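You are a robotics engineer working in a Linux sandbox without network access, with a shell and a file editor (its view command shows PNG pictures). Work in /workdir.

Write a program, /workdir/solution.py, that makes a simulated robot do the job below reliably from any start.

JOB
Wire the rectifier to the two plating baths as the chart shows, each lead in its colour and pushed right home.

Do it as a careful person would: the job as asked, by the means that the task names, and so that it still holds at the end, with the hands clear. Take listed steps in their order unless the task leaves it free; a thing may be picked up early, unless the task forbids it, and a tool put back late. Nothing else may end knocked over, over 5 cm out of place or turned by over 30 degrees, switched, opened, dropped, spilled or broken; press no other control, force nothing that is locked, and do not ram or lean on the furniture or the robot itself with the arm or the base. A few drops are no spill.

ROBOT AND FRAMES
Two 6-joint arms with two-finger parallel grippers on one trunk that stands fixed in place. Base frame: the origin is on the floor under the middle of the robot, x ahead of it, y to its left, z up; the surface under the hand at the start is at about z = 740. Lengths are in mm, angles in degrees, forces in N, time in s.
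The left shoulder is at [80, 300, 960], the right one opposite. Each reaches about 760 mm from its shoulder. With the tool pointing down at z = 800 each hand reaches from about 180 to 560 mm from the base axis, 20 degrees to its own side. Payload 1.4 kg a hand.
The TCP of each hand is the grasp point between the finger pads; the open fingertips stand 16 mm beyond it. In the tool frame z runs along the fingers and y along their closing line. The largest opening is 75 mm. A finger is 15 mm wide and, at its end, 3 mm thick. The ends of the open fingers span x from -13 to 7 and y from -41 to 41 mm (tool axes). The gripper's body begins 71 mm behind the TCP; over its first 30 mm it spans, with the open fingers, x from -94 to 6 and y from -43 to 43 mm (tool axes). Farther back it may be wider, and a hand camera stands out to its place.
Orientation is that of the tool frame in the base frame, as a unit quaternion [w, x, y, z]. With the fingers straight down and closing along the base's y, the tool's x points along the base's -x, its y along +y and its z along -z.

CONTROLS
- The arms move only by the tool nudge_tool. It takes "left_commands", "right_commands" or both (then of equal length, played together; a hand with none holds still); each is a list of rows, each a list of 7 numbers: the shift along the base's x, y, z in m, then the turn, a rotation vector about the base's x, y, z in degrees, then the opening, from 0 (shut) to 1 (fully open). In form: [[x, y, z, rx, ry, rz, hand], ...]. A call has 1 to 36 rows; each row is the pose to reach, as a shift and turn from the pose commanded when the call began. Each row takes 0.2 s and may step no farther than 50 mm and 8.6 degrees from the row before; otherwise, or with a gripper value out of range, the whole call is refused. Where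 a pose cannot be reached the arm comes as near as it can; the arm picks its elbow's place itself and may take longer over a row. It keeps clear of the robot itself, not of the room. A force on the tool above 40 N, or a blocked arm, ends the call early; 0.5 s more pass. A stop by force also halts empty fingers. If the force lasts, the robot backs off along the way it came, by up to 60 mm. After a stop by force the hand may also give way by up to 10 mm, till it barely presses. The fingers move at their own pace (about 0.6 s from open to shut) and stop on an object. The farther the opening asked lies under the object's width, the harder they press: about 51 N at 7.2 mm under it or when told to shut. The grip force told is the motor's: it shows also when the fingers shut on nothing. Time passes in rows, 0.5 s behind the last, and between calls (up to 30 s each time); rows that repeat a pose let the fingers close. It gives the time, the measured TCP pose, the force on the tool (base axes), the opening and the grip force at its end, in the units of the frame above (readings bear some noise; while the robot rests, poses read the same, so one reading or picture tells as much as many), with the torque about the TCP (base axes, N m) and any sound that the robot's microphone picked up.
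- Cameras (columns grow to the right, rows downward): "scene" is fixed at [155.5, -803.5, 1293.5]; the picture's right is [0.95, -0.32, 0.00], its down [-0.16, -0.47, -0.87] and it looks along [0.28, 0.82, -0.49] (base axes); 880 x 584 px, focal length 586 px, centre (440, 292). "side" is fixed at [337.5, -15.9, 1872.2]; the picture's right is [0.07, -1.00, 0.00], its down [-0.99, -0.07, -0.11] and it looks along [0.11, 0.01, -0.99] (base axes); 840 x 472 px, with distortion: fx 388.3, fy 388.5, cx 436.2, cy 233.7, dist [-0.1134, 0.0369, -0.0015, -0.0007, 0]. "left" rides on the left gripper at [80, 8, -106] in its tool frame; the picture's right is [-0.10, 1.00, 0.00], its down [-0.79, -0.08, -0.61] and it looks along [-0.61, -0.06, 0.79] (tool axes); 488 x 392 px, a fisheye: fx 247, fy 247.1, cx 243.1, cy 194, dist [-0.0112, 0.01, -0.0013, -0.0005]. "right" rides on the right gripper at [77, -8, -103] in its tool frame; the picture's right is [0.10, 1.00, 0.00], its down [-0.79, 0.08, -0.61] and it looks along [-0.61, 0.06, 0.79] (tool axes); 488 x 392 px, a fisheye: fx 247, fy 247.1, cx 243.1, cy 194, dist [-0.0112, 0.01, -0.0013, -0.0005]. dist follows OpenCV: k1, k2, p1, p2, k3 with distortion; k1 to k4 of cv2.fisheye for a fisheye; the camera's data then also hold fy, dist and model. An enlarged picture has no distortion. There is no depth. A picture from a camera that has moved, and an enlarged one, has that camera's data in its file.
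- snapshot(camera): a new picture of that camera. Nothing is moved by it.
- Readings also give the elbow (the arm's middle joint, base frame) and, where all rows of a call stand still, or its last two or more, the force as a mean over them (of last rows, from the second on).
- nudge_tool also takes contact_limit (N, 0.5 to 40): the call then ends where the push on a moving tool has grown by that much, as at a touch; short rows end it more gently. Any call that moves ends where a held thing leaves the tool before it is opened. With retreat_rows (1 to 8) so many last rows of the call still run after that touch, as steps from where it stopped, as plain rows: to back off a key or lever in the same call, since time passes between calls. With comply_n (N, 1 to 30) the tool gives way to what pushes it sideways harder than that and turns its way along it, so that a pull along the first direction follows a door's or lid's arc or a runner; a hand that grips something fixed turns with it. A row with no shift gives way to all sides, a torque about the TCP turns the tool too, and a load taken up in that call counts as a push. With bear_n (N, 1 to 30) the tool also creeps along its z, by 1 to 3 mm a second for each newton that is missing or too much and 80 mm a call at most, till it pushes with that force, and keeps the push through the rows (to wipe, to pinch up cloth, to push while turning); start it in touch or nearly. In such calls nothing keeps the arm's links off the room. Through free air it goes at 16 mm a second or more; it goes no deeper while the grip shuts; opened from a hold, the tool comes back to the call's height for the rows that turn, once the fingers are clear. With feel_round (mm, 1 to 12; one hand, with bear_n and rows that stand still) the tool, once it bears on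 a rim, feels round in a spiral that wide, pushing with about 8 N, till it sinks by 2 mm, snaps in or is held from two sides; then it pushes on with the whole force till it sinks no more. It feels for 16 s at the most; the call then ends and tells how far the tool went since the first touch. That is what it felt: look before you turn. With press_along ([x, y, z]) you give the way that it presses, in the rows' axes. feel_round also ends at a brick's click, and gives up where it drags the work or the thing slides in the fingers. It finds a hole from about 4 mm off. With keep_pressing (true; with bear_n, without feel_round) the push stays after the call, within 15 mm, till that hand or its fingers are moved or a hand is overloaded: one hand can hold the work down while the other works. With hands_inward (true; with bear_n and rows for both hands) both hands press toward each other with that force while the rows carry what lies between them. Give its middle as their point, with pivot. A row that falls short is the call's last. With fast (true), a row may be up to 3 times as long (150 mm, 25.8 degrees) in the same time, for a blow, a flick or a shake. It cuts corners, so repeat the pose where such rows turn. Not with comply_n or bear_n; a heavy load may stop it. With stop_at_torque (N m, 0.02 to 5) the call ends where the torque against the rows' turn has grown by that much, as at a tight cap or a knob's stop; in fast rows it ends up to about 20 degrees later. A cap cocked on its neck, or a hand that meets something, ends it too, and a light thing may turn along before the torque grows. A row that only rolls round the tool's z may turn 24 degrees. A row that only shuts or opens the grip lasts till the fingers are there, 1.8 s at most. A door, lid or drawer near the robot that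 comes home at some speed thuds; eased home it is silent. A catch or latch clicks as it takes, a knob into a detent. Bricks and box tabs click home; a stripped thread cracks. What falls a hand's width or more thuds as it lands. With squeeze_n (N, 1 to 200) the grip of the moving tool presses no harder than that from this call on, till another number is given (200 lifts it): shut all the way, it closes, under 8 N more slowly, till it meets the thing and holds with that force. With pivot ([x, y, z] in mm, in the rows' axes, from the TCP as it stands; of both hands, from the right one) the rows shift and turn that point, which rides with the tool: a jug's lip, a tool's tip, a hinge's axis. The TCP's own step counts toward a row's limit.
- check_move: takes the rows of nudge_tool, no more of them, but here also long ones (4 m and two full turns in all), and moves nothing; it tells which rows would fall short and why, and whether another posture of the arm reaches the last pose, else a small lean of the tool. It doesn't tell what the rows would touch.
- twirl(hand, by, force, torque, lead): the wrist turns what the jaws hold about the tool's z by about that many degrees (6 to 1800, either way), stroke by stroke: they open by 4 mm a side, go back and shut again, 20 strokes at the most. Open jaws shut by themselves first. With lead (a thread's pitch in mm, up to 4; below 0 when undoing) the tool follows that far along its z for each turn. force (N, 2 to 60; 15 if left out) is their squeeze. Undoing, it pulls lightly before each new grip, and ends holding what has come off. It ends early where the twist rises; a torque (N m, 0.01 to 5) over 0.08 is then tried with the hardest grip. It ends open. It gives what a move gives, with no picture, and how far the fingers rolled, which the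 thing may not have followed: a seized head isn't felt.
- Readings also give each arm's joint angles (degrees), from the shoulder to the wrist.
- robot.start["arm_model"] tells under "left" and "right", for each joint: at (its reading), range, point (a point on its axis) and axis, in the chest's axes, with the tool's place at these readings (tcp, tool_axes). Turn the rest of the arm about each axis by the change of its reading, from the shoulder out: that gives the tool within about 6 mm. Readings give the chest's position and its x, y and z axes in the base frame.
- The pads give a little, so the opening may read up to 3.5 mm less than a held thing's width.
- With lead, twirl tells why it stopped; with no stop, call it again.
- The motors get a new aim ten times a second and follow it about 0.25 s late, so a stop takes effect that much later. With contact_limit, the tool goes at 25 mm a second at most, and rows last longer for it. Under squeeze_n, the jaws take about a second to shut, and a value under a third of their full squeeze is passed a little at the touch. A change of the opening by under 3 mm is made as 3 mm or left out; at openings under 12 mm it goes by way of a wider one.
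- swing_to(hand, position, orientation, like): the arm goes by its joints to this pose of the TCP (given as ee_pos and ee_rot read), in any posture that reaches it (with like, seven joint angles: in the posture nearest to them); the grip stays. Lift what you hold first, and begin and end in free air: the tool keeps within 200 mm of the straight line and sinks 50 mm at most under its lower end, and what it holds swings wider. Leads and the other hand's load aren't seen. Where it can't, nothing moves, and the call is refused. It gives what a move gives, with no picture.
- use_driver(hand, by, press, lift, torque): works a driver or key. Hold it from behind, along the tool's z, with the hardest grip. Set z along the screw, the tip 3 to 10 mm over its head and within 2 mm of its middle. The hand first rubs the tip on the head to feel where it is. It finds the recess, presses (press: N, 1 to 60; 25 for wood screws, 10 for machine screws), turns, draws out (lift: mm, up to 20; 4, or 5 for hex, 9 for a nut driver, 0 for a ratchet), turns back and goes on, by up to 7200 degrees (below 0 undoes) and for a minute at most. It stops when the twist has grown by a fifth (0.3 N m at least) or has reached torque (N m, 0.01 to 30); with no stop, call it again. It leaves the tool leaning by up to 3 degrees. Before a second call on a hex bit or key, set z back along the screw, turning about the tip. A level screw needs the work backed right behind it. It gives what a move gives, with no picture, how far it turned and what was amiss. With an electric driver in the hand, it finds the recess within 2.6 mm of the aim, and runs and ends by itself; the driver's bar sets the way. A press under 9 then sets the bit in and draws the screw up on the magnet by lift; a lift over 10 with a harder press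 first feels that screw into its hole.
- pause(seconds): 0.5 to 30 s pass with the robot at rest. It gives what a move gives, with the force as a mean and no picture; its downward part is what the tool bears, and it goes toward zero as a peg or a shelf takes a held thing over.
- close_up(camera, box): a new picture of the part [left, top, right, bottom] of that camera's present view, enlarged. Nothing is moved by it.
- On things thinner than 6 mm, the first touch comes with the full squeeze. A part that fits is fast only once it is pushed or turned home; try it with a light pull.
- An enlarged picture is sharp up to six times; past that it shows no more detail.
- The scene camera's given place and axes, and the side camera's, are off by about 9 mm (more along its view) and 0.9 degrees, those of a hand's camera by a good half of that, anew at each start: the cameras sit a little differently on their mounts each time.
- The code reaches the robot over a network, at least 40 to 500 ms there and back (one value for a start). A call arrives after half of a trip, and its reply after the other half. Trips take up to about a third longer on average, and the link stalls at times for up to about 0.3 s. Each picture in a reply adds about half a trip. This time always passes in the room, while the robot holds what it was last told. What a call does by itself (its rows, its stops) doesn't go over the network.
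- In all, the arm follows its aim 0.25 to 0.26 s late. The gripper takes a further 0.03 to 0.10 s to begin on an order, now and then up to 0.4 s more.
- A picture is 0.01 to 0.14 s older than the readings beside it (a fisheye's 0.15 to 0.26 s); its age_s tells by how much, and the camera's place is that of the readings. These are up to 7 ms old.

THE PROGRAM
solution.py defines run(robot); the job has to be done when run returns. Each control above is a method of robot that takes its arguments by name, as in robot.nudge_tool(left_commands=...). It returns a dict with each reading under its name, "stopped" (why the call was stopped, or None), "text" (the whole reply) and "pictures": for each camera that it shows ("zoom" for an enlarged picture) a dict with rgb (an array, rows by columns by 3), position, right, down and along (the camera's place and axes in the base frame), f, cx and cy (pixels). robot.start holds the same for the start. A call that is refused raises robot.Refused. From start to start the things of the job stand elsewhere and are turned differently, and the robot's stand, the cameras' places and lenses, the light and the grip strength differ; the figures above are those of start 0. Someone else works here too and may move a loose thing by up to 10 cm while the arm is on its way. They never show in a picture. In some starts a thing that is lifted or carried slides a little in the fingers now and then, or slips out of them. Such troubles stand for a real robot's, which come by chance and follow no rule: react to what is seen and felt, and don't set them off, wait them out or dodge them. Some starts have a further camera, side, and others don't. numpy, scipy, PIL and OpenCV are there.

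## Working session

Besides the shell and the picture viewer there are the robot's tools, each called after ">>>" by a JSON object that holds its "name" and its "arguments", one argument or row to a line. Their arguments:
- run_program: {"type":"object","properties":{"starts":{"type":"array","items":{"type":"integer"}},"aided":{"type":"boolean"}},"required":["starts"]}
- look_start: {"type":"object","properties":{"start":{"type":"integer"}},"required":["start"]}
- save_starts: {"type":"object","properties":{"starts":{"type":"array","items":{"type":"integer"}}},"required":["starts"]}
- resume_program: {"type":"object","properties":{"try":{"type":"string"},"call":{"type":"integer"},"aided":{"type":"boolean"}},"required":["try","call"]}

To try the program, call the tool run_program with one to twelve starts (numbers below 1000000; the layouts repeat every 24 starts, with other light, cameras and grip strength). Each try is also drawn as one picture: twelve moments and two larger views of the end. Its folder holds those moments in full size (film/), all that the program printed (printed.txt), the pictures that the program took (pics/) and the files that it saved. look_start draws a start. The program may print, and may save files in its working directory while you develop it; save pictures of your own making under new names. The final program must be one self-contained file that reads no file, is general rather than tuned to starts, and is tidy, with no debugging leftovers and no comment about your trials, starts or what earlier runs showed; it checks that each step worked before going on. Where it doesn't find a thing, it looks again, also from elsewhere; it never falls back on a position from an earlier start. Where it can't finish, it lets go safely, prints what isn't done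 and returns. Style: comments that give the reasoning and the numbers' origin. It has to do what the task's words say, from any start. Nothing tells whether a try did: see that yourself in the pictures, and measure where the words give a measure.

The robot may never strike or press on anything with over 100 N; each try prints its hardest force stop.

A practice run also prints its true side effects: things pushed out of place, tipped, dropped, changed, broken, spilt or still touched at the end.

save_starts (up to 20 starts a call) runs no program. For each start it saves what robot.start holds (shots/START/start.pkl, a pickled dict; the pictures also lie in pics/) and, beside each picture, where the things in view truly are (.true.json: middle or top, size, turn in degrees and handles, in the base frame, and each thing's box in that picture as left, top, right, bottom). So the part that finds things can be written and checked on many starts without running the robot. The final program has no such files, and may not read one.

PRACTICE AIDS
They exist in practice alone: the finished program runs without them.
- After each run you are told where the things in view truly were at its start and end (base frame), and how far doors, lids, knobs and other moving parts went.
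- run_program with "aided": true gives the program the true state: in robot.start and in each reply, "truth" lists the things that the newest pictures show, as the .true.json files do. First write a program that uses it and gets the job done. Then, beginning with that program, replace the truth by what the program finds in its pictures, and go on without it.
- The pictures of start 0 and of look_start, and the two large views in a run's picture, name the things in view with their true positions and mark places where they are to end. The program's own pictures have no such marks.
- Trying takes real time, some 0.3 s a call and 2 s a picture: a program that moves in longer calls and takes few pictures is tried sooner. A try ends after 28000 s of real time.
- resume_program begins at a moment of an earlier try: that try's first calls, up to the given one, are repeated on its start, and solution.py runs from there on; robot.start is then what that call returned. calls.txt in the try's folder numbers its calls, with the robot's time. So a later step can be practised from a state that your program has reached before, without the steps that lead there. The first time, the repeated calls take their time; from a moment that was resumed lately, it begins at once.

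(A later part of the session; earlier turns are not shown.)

```bash
cd /workdir && ls && ls dev dev/parts runs && cat dev/parts/a_head.py
```

```text
dev
pics
runs
shots
solution.py
start0
v
dev:
__pycache__
ba0.py
build.py
cal0.pkl
cal0.py
cal20.pkl
cal7.pkl
core.py
fit0.py
fit1.py
harness.py
lib0.py
parts
plot.py
probes.py
rob1.py
sheet.py
sock0.py
zs.py

dev/parts:
a_head.py
b_arm.py

runs:
003_start0
004_start0
004_start20
004_start7
005_start0
005_start7
006_start0
007_start0
008_start0
"""Wires the rectifier to the two plating baths with five banana-plug leads.

The arms first calibrate themselves on the row of sockets and on the plugs. Then, end by end, one
hand takes a plug from behind and holds it before its socket, the other hand's camera looks on from
the side, and the plug is lined up and pushed straight in until it snaps home.

Lengths are in mm and forces in N. Headings, tilts and rolls are in degrees, joint angles in radians.
"""
import itertools
from collections import namedtuple

import cv2
import numpy as np
from scipy import ndimage, sparse
from scipy.optimize import least_squares
from scipy.sparse.csgraph import dijkstra
from scipy.spatial.transform import Rotation

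# ---------------------------------------------------------------------------------------------------
# The things of the job. Their sizes were triangulated from hand-camera pictures; where they stand is
# found anew in each run.
# ---------------------------------------------------------------------------------------------------
BENCH = 740.0

# The three units are screwed down with their panels in one plane. Each socket: its colour and how
# far it lies to the left of the rectifier's middle.
SOCKETS = {
    "degreasing anode": ("red", 321.5), "degreasing work": ("black", 251.3),
    "A+": ("red", 112.5), "A-": ("black", 56.25), "B+": ("red", 0.0), "B-": ("black", -56.25),
    "temp": ("yellow", -112.5),
    "gold probe": ("yellow", -238.0), "gold work": ("black", -296.3), "gold anode": ("red", -354.6),
}
SOCKET_HEIGHT = 45.5
DISC_RADIUS = 11.2      # the coloured disc round each hole
RING_RADIUS = 2.7       # the bright metal rim of the hole

# The lines of the chart: the lead's colour and the two sockets that it joins.
CHART = (
    ("red", "A+", "degreasing anode"),
    ("black", "A-", "degreasing work"),
    ("red", "B+", "gold anode"),
    ("black", "B-", "gold work"),
    ("yellow", "temp", "gold probe"),
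)
COLOURS = ("red", "black", "yellow")

# A plug, measured from the middle of its square body: the body is 30 x 12 x 12, the pin 18 x 4, and
# a sleeve of 10 leads into the cord.
BODY_HALF, BODY_RADIUS = 15.0, 6.0
PIN_LENGTH, PIN_RADIUS = 18.0, 2.0
TAIL = 25.0
CORD_LENGTH = 450.0
PLUG_Z = BENCH + BODY_RADIUS

UP = np.array([0.0, 0.0, 1.0])
TOOL_DOWN = np.diag([-1.0, 1.0, -1.0])


class Trouble(Exception):
    """A step did not work; the message says which."""


def unit(v):
    v = np.asarray(v, float)
    return v / np.linalg.norm(v, axis=-1, keepdims=True)


def distance(a, b):
    return float(np.linalg.norm(np.subtract(a, b)))


def turn(vector):
    """The rotation matrix of a rotation vector."""
    return cv2.Rodrigues(np.asarray(vector, float))[0]


def turn_vector(matrix):
    return Rotation.from_matrix(matrix).as_rotvec()


def wrap(degrees):
    return (degrees + 180.0) % 360.0 - 180.0


def level(heading):
    """The level unit vector with this heading."""
    return np.array([np.cos(np.radians(heading)), np.sin(np.radians(heading)), 0.0])


def heading_of(v):
    return float(np.degrees(np.arctan2(v[1], v[0])))


def attitude(heading, tilt, roll=0.0):
    """Tool axes with the fingers swung forward from straight down by tilt, then rolled about the heading."""
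    h, t, r = np.radians([heading, tilt, roll])
    return turn([0, 0, h]) @ turn([r, 0, 0]) @ turn([0, -t, 0]) @ TOOL_DOWN


def round_kernel(size):
    return cv2.getStructuringElement(cv2.MORPH_ELLIPSE, (int(size) | 1, int(size) | 1))


def ramp(x, low, high):
    """0 at low, 1 at high, straight between."""
    return np.clip((x - low) / (high - low), 0.0, 1.0)
```

```bash
cd /workdir && cat dev/parts/b_arm.py
```

```text
# ---------------------------------------------------------------------------------------------------
# Cameras and arms
# ---------------------------------------------------------------------------------------------------
class View:
    """A picture of a hand camera (fisheye or enlarged) with the camera's place and axes."""

    def __init__(self, picture, place, axes):
        self.rgb = picture["rgb"]
        self.place, self.axes = place, axes
        self.focal = np.array([picture["f"], picture.get("fy", picture["f"])])
        self.centre = np.array([picture["cx"], picture["cy"]])
        self.fisheye = picture["dist"] if picture.get("model") == "fisheye" else None

    def _stretch(self, angle):
        return 1 + sum(k * angle ** (2 * i + 2) for i, k in enumerate(self.fisheye))

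    def project(self, points):
        local = (np.asarray(points, float) - self.place) @ self.axes
        if self.fisheye is None:
            scale = 1 / np.maximum(local[..., 2], 1e-3)
        else:
            off_axis = np.hypot(local[..., 0], local[..., 1]) + 1e-9
            angle = np.arctan2(off_axis, local[..., 2])
            scale = angle * self._stretch(angle) / off_axis
        return local[..., :2] * scale[..., None] * self.focal + self.centre

    def bearing(self, pixel):
        """The unit ray through a pixel, in the camera's own axes."""
        x = (np.asarray(pixel, float) - self.centre) / self.focal
        if self.fisheye is None:
            return unit([x[0], x[1], 1.0])
        angle = radius = np.hypot(*x) + 1e-9
        for _ in range(5):
            angle = radius / self._stretch(angle)
        return np.r_[x * np.sin(angle) / radius, np.cos(angle)]

    def meet(self, pixel, point, normal):
        """Where the ray through a pixel meets a plane."""
        ray = self.axes @ self.bearing(pixel)
        return self.place + ray * ((point - self.place) @ normal) / (ray @ normal)

    def sample(self, points, image=None):
        """The picture (or another image of its size) read at a grid of points; 0 outside it."""
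        pixels = self.project(points).astype(np.float32)
        image = self.rgb if image is None else image
        return cv2.remap(image.astype(np.float32), pixels[..., 0], pixels[..., 1], cv2.INTER_LINEAR)


class Chain:
    """The nominal kinematics of one arm, from robot.start["arm_model"]."""

    JOINTS = [0, 1, 3, 4, 5, 6]     # the third of the seven readings belongs to no moving joint

    def __init__(self, model, chest):
        self.at = np.radians(model["at"])[self.JOINTS]
        self.range = np.radians(model["range"])[self.JOINTS]
        self.points = np.array(model["point"])[self.JOINTS] + chest
        self.axes = unit(np.array(model["axis"])[self.JOINTS])
        self.tcp = np.array(model["tcp"]) + chest
        self.tool = Rotation.from_matrix(np.array(model["tool_axes"]).T).as_matrix()

        # The last two axes cross in the wrist, and the three before them are parallel. So the arm
        # is a plane linkage on a turntable, which can be solved in closed form.
        base, shoulder, elbow, knuckle = self.points[:4]
        wrist = self.points[5] + self.axes[5] * ((self.points[4] - self.points[5]) @ self.axes[5])
        self.wrist = self.tool.T @ (wrist - self.tcp)
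        self.links = distance(elbow, shoulder), distance(knuckle, elbow), distance(wrist, knuckle)
        self.shoulder = distance(shoulder[:2], base[:2]), shoulder[2]
        self.zero = self._angles(self.tcp, self.tool)
        across, back = unit(np.cross(UP, wrist - base)), -self.tool[:, 2]
        self.signs = np.sign(np.sum(self.axes * [UP, across, across, across, np.cross(across, back), back], 1))

    def forward(self, q):
        """The TCP, the tool's axes, and a point and the direction of each joint's axis."""
        rotation, shift, points, axes = np.eye(3), np.zeros(3), [], []
        for point, axis, angle in zip(self.points, self.axes, q - self.at):
            points.append(rotation @ point + shift)
            axes.append(rotation @ axis)
            rotation = rotation @ turn(axis * angle)
            shift = points[-1] - rotation @ point
        return rotation @ self.tcp + shift, rotation @ self.tool, np.array(points), np.array(axes)

    def jacobian(self, q):
        tcp, _, points, axes = self.forward(q)
        return np.vstack([np.cross(axes, tcp - points).T, axes.T])

    def _angles(self, tcp, tool):
        upper, fore, hand = self.links
        wrist = tcp + tool @ self.wrist
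        out = wrist - self.points[0]
        swing = np.arctan2(out[1], out[0])
        m = turn([0, 0, -swing]) @ tool @ TOOL_DOWN
        pitch, yaw, roll = np.arctan2(m[0, 2], m[2, 2]), np.arcsin(-m[1, 2]), np.arctan2(m[1, 0], m[1, 1])
        r = np.hypot(out[0], out[1]) + hand * np.sin(pitch) - self.shoulder[0]
        z = wrist[2] + hand * np.cos(pitch) - self.shoulder[1]
        bend = np.arccos(np.clip((r * r + z * z - upper ** 2 - fore ** 2) / (2 * upper * fore), -1, 1))
        lean = np.arctan2(r, z) - np.arctan2(fore * np.sin(bend), upper + fore * np.cos(bend))
        return np.array([swing, lean, bend, pitch - lean - bend, yaw, roll])

    def inverse(self, tcp, tool):
        return self.at + self.signs * (self._angles(np.asarray(tcp, float), tool) - self.zero)

    def margin(self, tcp, tool):
        """Degrees left to the nearest joint stop at this pose; below 0 it is out of reach."""
        q = self.inverse(tcp, tool)
        return float(np.degrees(np.minimum(q - self.range[:, 0], self.range[:, 1] - q).min()))


# The joints' readings, and which side (-1 to 1) of its play the first joint rests against. The other
# joints are held to one side by gravity.
Posture = namedtuple("Posture", "q play")


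class Arm:
    """One arm with its camera. Poses given to it and by it are true ones, as far as it is calibrated."""

    # Measured by ramping each joint's command to and fro in free air: how far a joint trails its
    # command through friction, how far it hangs off it, and the first joint's play to each side.
    FRICTION = np.radians([0.22, 0.75, 0.55, 0.35, 0.40, 0.40])
    DROOP = np.radians([0.0, -0.08, -0.15, 0.05, 0.0, 0.0])
    PLAY = np.radians(0.15)
    # N mm per radian of lag; with these a push against a wall leaves the readings where they are.
    STIFFNESS = 1000.0 * np.array([80, 80, 80, 10, 10, 10])

    # The calibration's unknowns and the spread expected of each: joint offsets, sag (per m of lever
    # of the hand's weight), the base's shift and turn, the camera's shift and turn on its mount.
    SPREAD = np.r_[[0.035] * 6, [0.0, 0.02, 0.02, 0.08, 0.08, 0.0], 15, 8, 8, 0.006, 0.02, 0.006,
                   [10] * 3, [0.009] * 3]
    USUAL_SAG = np.array([0.0, 0.015, 0.015, 0.08, 0.08, 0.0])

    def __init__(self, rig, hand):
        start = rig.robot.start
        self.rig, self.hand = rig, hand
        self.side = 1 if hand == "left" else -1
        self.chain = Chain(start["arm_model"][hand], np.array(start["chest position"]))
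        self.lens = start["pictures"][hand]
        self.mount = (self.chain.tool.T @ (self.lens["position"] - self.chain.tcp),
                      self.chain.tool.T @ np.array([self.lens[k] for k in ("right", "down", "along")]).T)
        self.errors = np.zeros(len(self.SPREAD))
        self.posture = Posture(self.chain.at, 0.0)
        self.command = self.chain.at    # the joint angles of the pose last commanded
        self.opening = self.width = 75.0
        self.unhidden = None            # the fisheye's pixels that the open hand leaves free

    # ---- where it is
    def read(self, reply):
        """Takes in a reply. The joints are told to 0.1 degree (1 mm), so the TCP's reading refines them."""
        q = np.radians(reply[self.hand + "_joint angles"])[Chain.JOINTS]
        w, x, y, z = reply[self.hand + "_ee_rot"]
        tcp, tool = self.chain.forward(q)[:2]
        miss = np.r_[reply[self.hand + "_ee_pos"] - tcp,
                     turn_vector(Rotation.from_quat([x, y, z, w]).as_matrix() @ tool.T)]
        weight = 1 / np.r_[[0.06] * 3, [6e-4] * 3]
        q = q + np.linalg.lstsq(np.vstack([self.chain.jacobian(q) * weight[:, None], np.eye(6) / 5e-4]),
                                np.r_[miss * weight, np.zeros(6)], rcond=None)[0]
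        self._pass_through(q)
        self.width = reply[self.hand + "_grip_width"]

    def _pass_through(self, q):
        self.posture = Posture(q, np.clip(self.posture.play + (q[0] - self.posture.q[0]) / self.PLAY, -1, 1))

    def pose(self, posture=None):
        """The true TCP and tool axes, now or at another posture."""
        q, play = self.posture if posture is None else posture
        e = self.errors * self.SPREAD
        tcp, tool, points, axes = self.chain.forward(q)
        lever = (tcp + tool @ (self.chain.wrist + [0, 0, 70]) - points) / 1000
        load = lever[:, 0] * axes[:, 1] - lever[:, 1] * axes[:, 0]
        q = q + e[:6] + (self.USUAL_SAG + e[6:12]) * load
        q[0] -= play * self.PLAY
        tcp, tool = self.chain.forward(q)[:2]
        lean, base = turn(e[15:18]), self.chain.points[0]
        return lean @ (tcp - base) + base + e[12:15], lean @ tool

    def camera_mount(self):
        e = self.errors * self.SPREAD
        return self.mount[0] + e[18:21], turn(e[21:24]) @ self.mount[1]

    def camera(self, posture=None):
        (tcp, tool), (place, axes) = self.pose(posture), self.camera_mount()
        return tcp + tool @ place, tool @ axes

    def joints_for(self, tcp, tool):
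        """The readings at which the tool truly has this pose, with the play at its middle."""
        q = self.chain.inverse(tcp, tool)
        for _ in range(4):
            got, got_tool = self.pose(Posture(q, 0.0))
            step = np.linalg.lstsq(self.chain.jacobian(q), np.r_[tcp - got, turn_vector(tool @ got_tool.T)],
                                   rcond=None)[0]
            q = q + step * min(1.0, 0.2 / (np.abs(step).max() + 1e-9))
        return np.clip(q, *self.chain.range.T)

    # ---- looking
    def snapshot(self):
        picture = self.rig.call("snapshot", camera=self.hand)["pictures"][self.hand]
        return View(picture, *self.camera())

    def enlarge(self, box):
        picture = self.rig.call("close_up", camera=self.hand, box=[int(round(v)) for v in box])
        return View(picture["pictures"]["zoom"], *self.camera())

    def look_at(self, point, radius):
        """An enlarged picture of what lies within radius of a point."""
        wide = View(self.lens, *self.camera())
        size = np.array(wide.rgb.shape[1::-1])
        half = np.clip(wide.focal[0] * radius / distance(point, wide.place), 20, 150)
        middle = np.clip(wide.project(point), half, size - half)
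        return self.enlarge([*(middle - half), *(middle + half)])

    # ---- moving
    def swing(self, tcp, tool):
        """A move to an absolute pose, after which the commanded pose is known for certain."""
        q = self.joints_for(tcp, tool)
        tcp, tool = self.chain.forward(q)[:2]
        x, y, z, w = Rotation.from_matrix(tool).as_quat().tolist()
        self.rig.call("swing_to", hand=self.hand, position=tcp.tolist(), orientation=[w, x, y, z])
        self.command = q

    def send(self, commands, opening=None):
        """Plays joint commands as rows and returns the reply's text."""
        self.opening = self.opening if opening is None else opening
        text = ""
        for first in range(0, len(commands), 36):
            start, start_tool = self.chain.forward(self.command)[:2]
            rows = []
            for q in commands[first:first + 36]:
                tcp, tool = self.chain.forward(q)[:2]
                rows.append(np.r_[(tcp - start) / 1000, np.degrees(turn_vector(tool @ start_tool.T)),
                                  self.opening / 75].tolist())
            reply = self.rig.call("nudge_tool", **{self.hand + "_commands": rows})
            text += reply["text"]
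            self.command = q
            if reply["stopped"]:
                self.command = self.posture.q
                raise Stopped(reply["stopped"], text)
        return text

    def _rows_between(self, a, b, pace):
        """Joint steps from a to b, none longer than pace mm or pace / 5 degrees at the tool."""
        poses = [self.chain.forward(a + (b - a) * s)[:2] for s in np.linspace(0, 1, 5)]
        longest = max(max(distance(p0, p1), 5 * np.degrees(np.linalg.norm(turn_vector(r1 @ r0.T))))
                      for (p0, r0), (p1, r1) in zip(poses, poses[1:]))
        count = max(1, int(np.ceil(4 * longest / pace)))
        return [a + (b - a) * (i + 1) / count for i in range(count)]

    def follow(self, path, opening=None):
        """Goes through joint angles, commanding each joint ahead by what its friction takes."""
        lag, commands, before = np.clip(self.command - self.posture.q, -0.025, 0.025), [], self.command
        for q in path:
            q = q.copy()
            q[0] = np.clip(q[0] + self.PLAY * np.sign(q[0] - self.posture.q[0] + self.posture.play * self.PLAY),
                           *self.chain.range[0]) \
                if abs(q[0] - self.posture.q[0] + self.posture.play * self.PLAY) > 4e-4 else self.posture.q[0]
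            step = q - self.posture.q
            moving = ramp(np.abs(step), 0, np.radians(0.1))
            lag = lag + moving * (np.sign(step) * self.FRICTION + self.DROOP - lag)
            commands += self._rows_between(before, q + lag, 41)
            before = q + lag
            self._pass_through(q)
        return self.send(commands, opening)

    def travel(self, tcp, tool, opening=None):
        """A move by the joints, for free air."""
        return self.follow(self._rows_between(self.posture.q, self.joints_for(tcp, tool), 33), opening)

    def glide(self, tcp, tool=None, pace=15.0, opening=None):
        """A straight move, pace mm a row."""
        start, start_tool = self.pose()
        swing = np.zeros(3) if tool is None else turn_vector(tool @ start_tool.T)
        count = int(np.ceil(max(1, distance(tcp, start) / pace, np.degrees(np.linalg.norm(swing)) / 5)))
        return self.follow([self.joints_for(start + (tcp - start) * s, turn(swing * s) @ start_tool)
                            for s in np.arange(1, count + 1) / count], opening)

    def grip(self, opening):
        """Opens or shuts in place; the rows outlast the fingers' delay and their 0.6 s of travel."""
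        return self.send([self.command] * 4, opening)

    def press(self, tcp, tool, force, pace=12.0):
        """Holds a pose while pushing with a force vector.

        The wrist is eight times softer than the shoulder, so a command that is merely shifted ahead
        bends the wrist and drags the tip downward. Each joint is instead given the lag at which it
        bears its own share of the force.
        """
        q = self.joints_for(tcp, tool)
        q[0] += self.posture.play * self.PLAY
        jacobian = self.chain.jacobian(q)
        rates = np.linalg.lstsq(jacobian, np.r_[force / max(1.0, np.linalg.norm(force)), 0, 0, 0], rcond=None)[0]
        lag = force @ jacobian[:3] / self.STIFFNESS + np.clip(rates / 5e-4, -1, 1) * self.FRICTION + self.DROOP
        return self.send(self._rows_between(self.command, q + lag, pace))


class Stopped(Trouble):
    """The robot ended a move early."""

    def __init__(self, reason, text):
        super().__init__(reason)
        self.text = text


class Rig:
    """The robot's two arms, kept up to date from every reply."""

    def __init__(self, robot):
        self.robot = robot
        self.arms = [Arm(self, "left"), Arm(self, "right")]

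    def call(self, control, **arguments):
        reply = getattr(self.robot, control)(**arguments)
        if "left_ee_pos" in reply:
            for arm in self.arms:
                arm.read(reply)
        return reply

    def other(self, arm):
        return self.arms[arm is self.arms[0]]

    def rest(self):
        """A picture is up to 0.26 s older than its readings, so the arms come to rest before one."""
        self.call("pause", seconds=0.5)
```

```bash
cd /workdir && cat dev/build.py dev/harness.py dev/probes.py dev/sheet.py dev/plot.py; cat solution.py
```

```text
import sys,glob
src='\n\n'.join(open(f).read() for f in sorted(glob.glob('/workdir/dev/parts/*.py')))
open('/workdir/dev/core.py','w').write(src)
if len(sys.argv)>1 and sys.argv[1]=='final': open('/workdir/solution.py','w').write(src)
elif len(sys.argv)>1:
    entry=sys.argv[2] if len(sys.argv)>2 else 'core'
    open('/workdir/solution.py','w').write(f"import sys; sys.path.insert(0,'/workdir/dev')\nimport harness, {entry}\ndef run(robot): harness.run(robot, {entry}.run)\n")
"""logs every call to log.pkl (a stream of pickles) and all prints to out.txt"""
import pickle,sys,traceback,time,shutil,numpy as np
np.set_printoptions(precision=2,suppress=True,linewidth=200)
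class Logged:
    def __init__(s,r):
        s._r=r;s.start=r.start;s.Refused=r.Refused;s.n=0;s.f=open('log.pkl','wb');pickle.dump(('start',{},dict(r.start)),s.f);s.truth=None
    def __getattr__(s,name):
        def f(**k):
            s.n+=1
            try: r=getattr(s._r,name)(**k)
            except s._r.Refused as e:
                pickle.dump((name,k,str(e)),s.f);print('REFUSED',name,e);raise
            pickle.dump((name,k,dict(r)),s.f);s.f.flush();s.truth=r.get('truth') or s.truth
            if name not in('snapshot','close_up','check_move'):
                x=[l for l in r['text'].split('\n') if not l.startswith(('left_','right_','left joints','right joints','chest','t:','stops so far'))]
                if x: print('   >',*x)
            return r
        return f
class Out:
    def __init__(s,f,L): s.f=f;s.L=L;s.nl=True
    def write(s,t):
        if s.nl and t: s.f.write(f'{s.L.n:4d} ')
        s.f.write(t);s.nl=t.endswith('\n');s.f.flush()
    def flush(s): pass
def run(robot,fn):
    L=Logged(robot);so=sys.stdout;sys.stdout=Out(open('out.txt','w'),L);t=time.time();shutil.copy('/workdir/dev/core.py','core_used.txt')
    try:
        import probes;probes.install(L)
        fn(L)
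    except Exception: print(traceback.format_exc());print('CRASH',file=so)
    print('wall',round(time.time()-t),'cpu',round(time.process_time()));sys.stdout=so;L.f.close()
def load(run):
    with open(run+'/log.pkl','rb') as f:
        while True:
            try: yield pickle.load(f)
            except EOFError: return
class Replay:
    class Refused(Exception): pass
    def __init__(s,run): s.it=load(run);s.start=next(s.it)[2];s.n=0;s.truth=None
    def __getattr__(s,name):
        def f(**k):
            n,kk,r=next(s.it);s.n+=1;assert n==name,(s.n,n,name)
            if isinstance(r,str): raise s.Refused(r)
            s.truth=r.get('truth') or s.truth
            return r
        return f
def install(L): pass
import sys,cv2,numpy as np
def sheet(ims,cols,out,w=None,labels=None):
    ims=[cv2.imread(i) if isinstance(i,str) else i for i in ims]
    if w: ims=[cv2.resize(i,(w,int(i.shape[0]*w/i.shape[1])),interpolation=cv2.INTER_AREA if w<i.shape[1] else cv2.INTER_CUBIC) for i in ims]
    H=max(i.shape[0] for i in ims);W=max(i.shape[1] for i in ims)
    rows=(len(ims)+cols-1)//cols
    S=np.zeros((rows*H,cols*W,3),np.uint8)
    for k,i in enumerate(ims):
        i=i.copy()
        if labels: 
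            cv2.putText(i,str(labels[k]),(4,16),0,0.55,(0,0,0),3);cv2.putText(i,str(labels[k]),(4,16),0,0.55,(0,255,255),1)
        S[k//cols*H:k//cols*H+i.shape[0],k%cols*W:k%cols*W+i.shape[1]]=i
    cv2.imwrite(out,S)
if __name__=='__main__':
    out=sys.argv[1];cols=int(sys.argv[2]);w=int(sys.argv[3])
    sheet(sys.argv[4:],cols,out,w or None,['/'.join(a.split('/')[-3:]) for a in sys.argv[4:]])
import cv2,numpy as np
COL=[(200,0,0),(0,140,0),(0,0,220),(160,0,160),(0,140,200),(90,90,90)]
def plot(series,title='',w=330,h=250,line=True):
    im=np.full((h,w,3),255,np.uint8);X=np.concatenate([s[0] for s in series]);Y=np.concatenate([s[1] for s in series])
    x0,x1,y0,y1=X.min(),X.max()+1e-9,Y.min(),Y.max()+1e-9
    f=lambda x,y:(int(10+(x-x0)/(x1-x0)*(w-20)),int(h-10-(y-y0)/(y1-y0)*(h-30)))
    cv2.line(im,f(x0,0),f(x1,0),(200,200,200));cv2.line(im,f(0,y0),f(0,y1),(200,200,200))
    for k,(x,y) in enumerate(series):
        P=[f(a,b) for a,b in zip(x,y)]
        if line: cv2.polylines(im,[np.array(P)],False,COL[k%6],1,cv2.LINE_AA)
        for p in P: cv2.circle(im,p,1,COL[k%6],-1)
    cv2.putText(im,f'{title} x[{x0:.2f},{x1:.2f}] y[{y0:.2f},{y1:.2f}]',(3,12),0,0.4,(0,0,0),1,cv2.LINE_AA);cv2.rectangle(im,(0,0),(w-1,h-1),(0,0,0))
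    return im
import sys; sys.path.insert(0,'/workdir/dev')
from rob1 import *
def run(robot):
    R=Rob1(robot,0);h='right'
    def truth(P):
        t=R.log[-1][2].get('truth') or []
        c=[x for x in t if 'plug' in x['name']]
        if c: x=min(c,key=lambda x:np.linalg.norm(np.array(x['centre'])-P));R.say('   truth',x['centre'],x.get('tilt'),x.get('yaw'))
    R.swing('left',[380,-110,880],attitude(-55,30))
    hd=-83.7;A=attitude(hd,37);d=rot([0,0,np.radians(hd)])[:,0];P=np.array([342,-387,746.]);g=P-17.5*d;g[2]=755.8
    R.swing(h,g+[0,0,70],A);R.state(h,'hover',g)
    R.line(h,g+[0,0,20],A,grip=30/75);R.state(h,'low',g)
    R.line(h,g+[0,0,8],A,step=5);R.state(h,'8',g)
    R.line(h,g+[0,0,0],A,step=4);R.state(h,'0',g)
    R.line(h,g+[0,0,-1],A,step=4);R.state(h,'-1',g)
    R.rows(h,[R.qc[h]],grip=0);R.state(h,'shut',g)
    truth(P)
    R.line(h,g+[0,0,50],A,step=10);R.state(h,'lift',g)
    S=R.sock[8];A=attitude(0,37);home=S+[-28.5,0,13.0]
    R.line(h,home+[-60,0,10],A);R.state(h,'pre',home)
    R.line(h,home+[-25,0,0],A,step=8);R.state(h,'standoff',home)
    for x in(-22,-19,-16):
        R.line(h,home+[x,0,0],A,step=2);R.state(h,x,home)
    R.look('left',S+[-25,0,0],22,'watch');truth(S)
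    KP=np.array([80,80,80,10,10,10.])
    for F in(2,4,6,8,10,12,14,16,18,20,22,24,26,20,10,0):
        x=min(0,(R.tool(h)[0]-home)[0]+2);q=R.cal[h].ik(home+[x,0,0],A);J=R.ch[h].jac(q)
        qt=q+J[0]*F/1000/KP+(np.sign(np.linalg.solve(J,np.eye(6)[0]))*BAND if F else 0)+BIAS;q0=R.qc[h];n=2+int(np.degrees(np.abs(qt-q0).max())/3)
        r=R.rows(h,[q0+(qt-q0)*i/n for i in range(1,n+1)]);R.state(h,f'F{F}',home);R.say('     rot',np.degrees(rotvec(R.tool(h)[1]@A.T)),r[h+'_wrist_torque'])
        if F in(6,12,18,26,0) or r['stopped']: R.look('left',S+[-25,0,0],22,f'F{F}');truth(S)
        if r['stopped']: break
    R.save()
```

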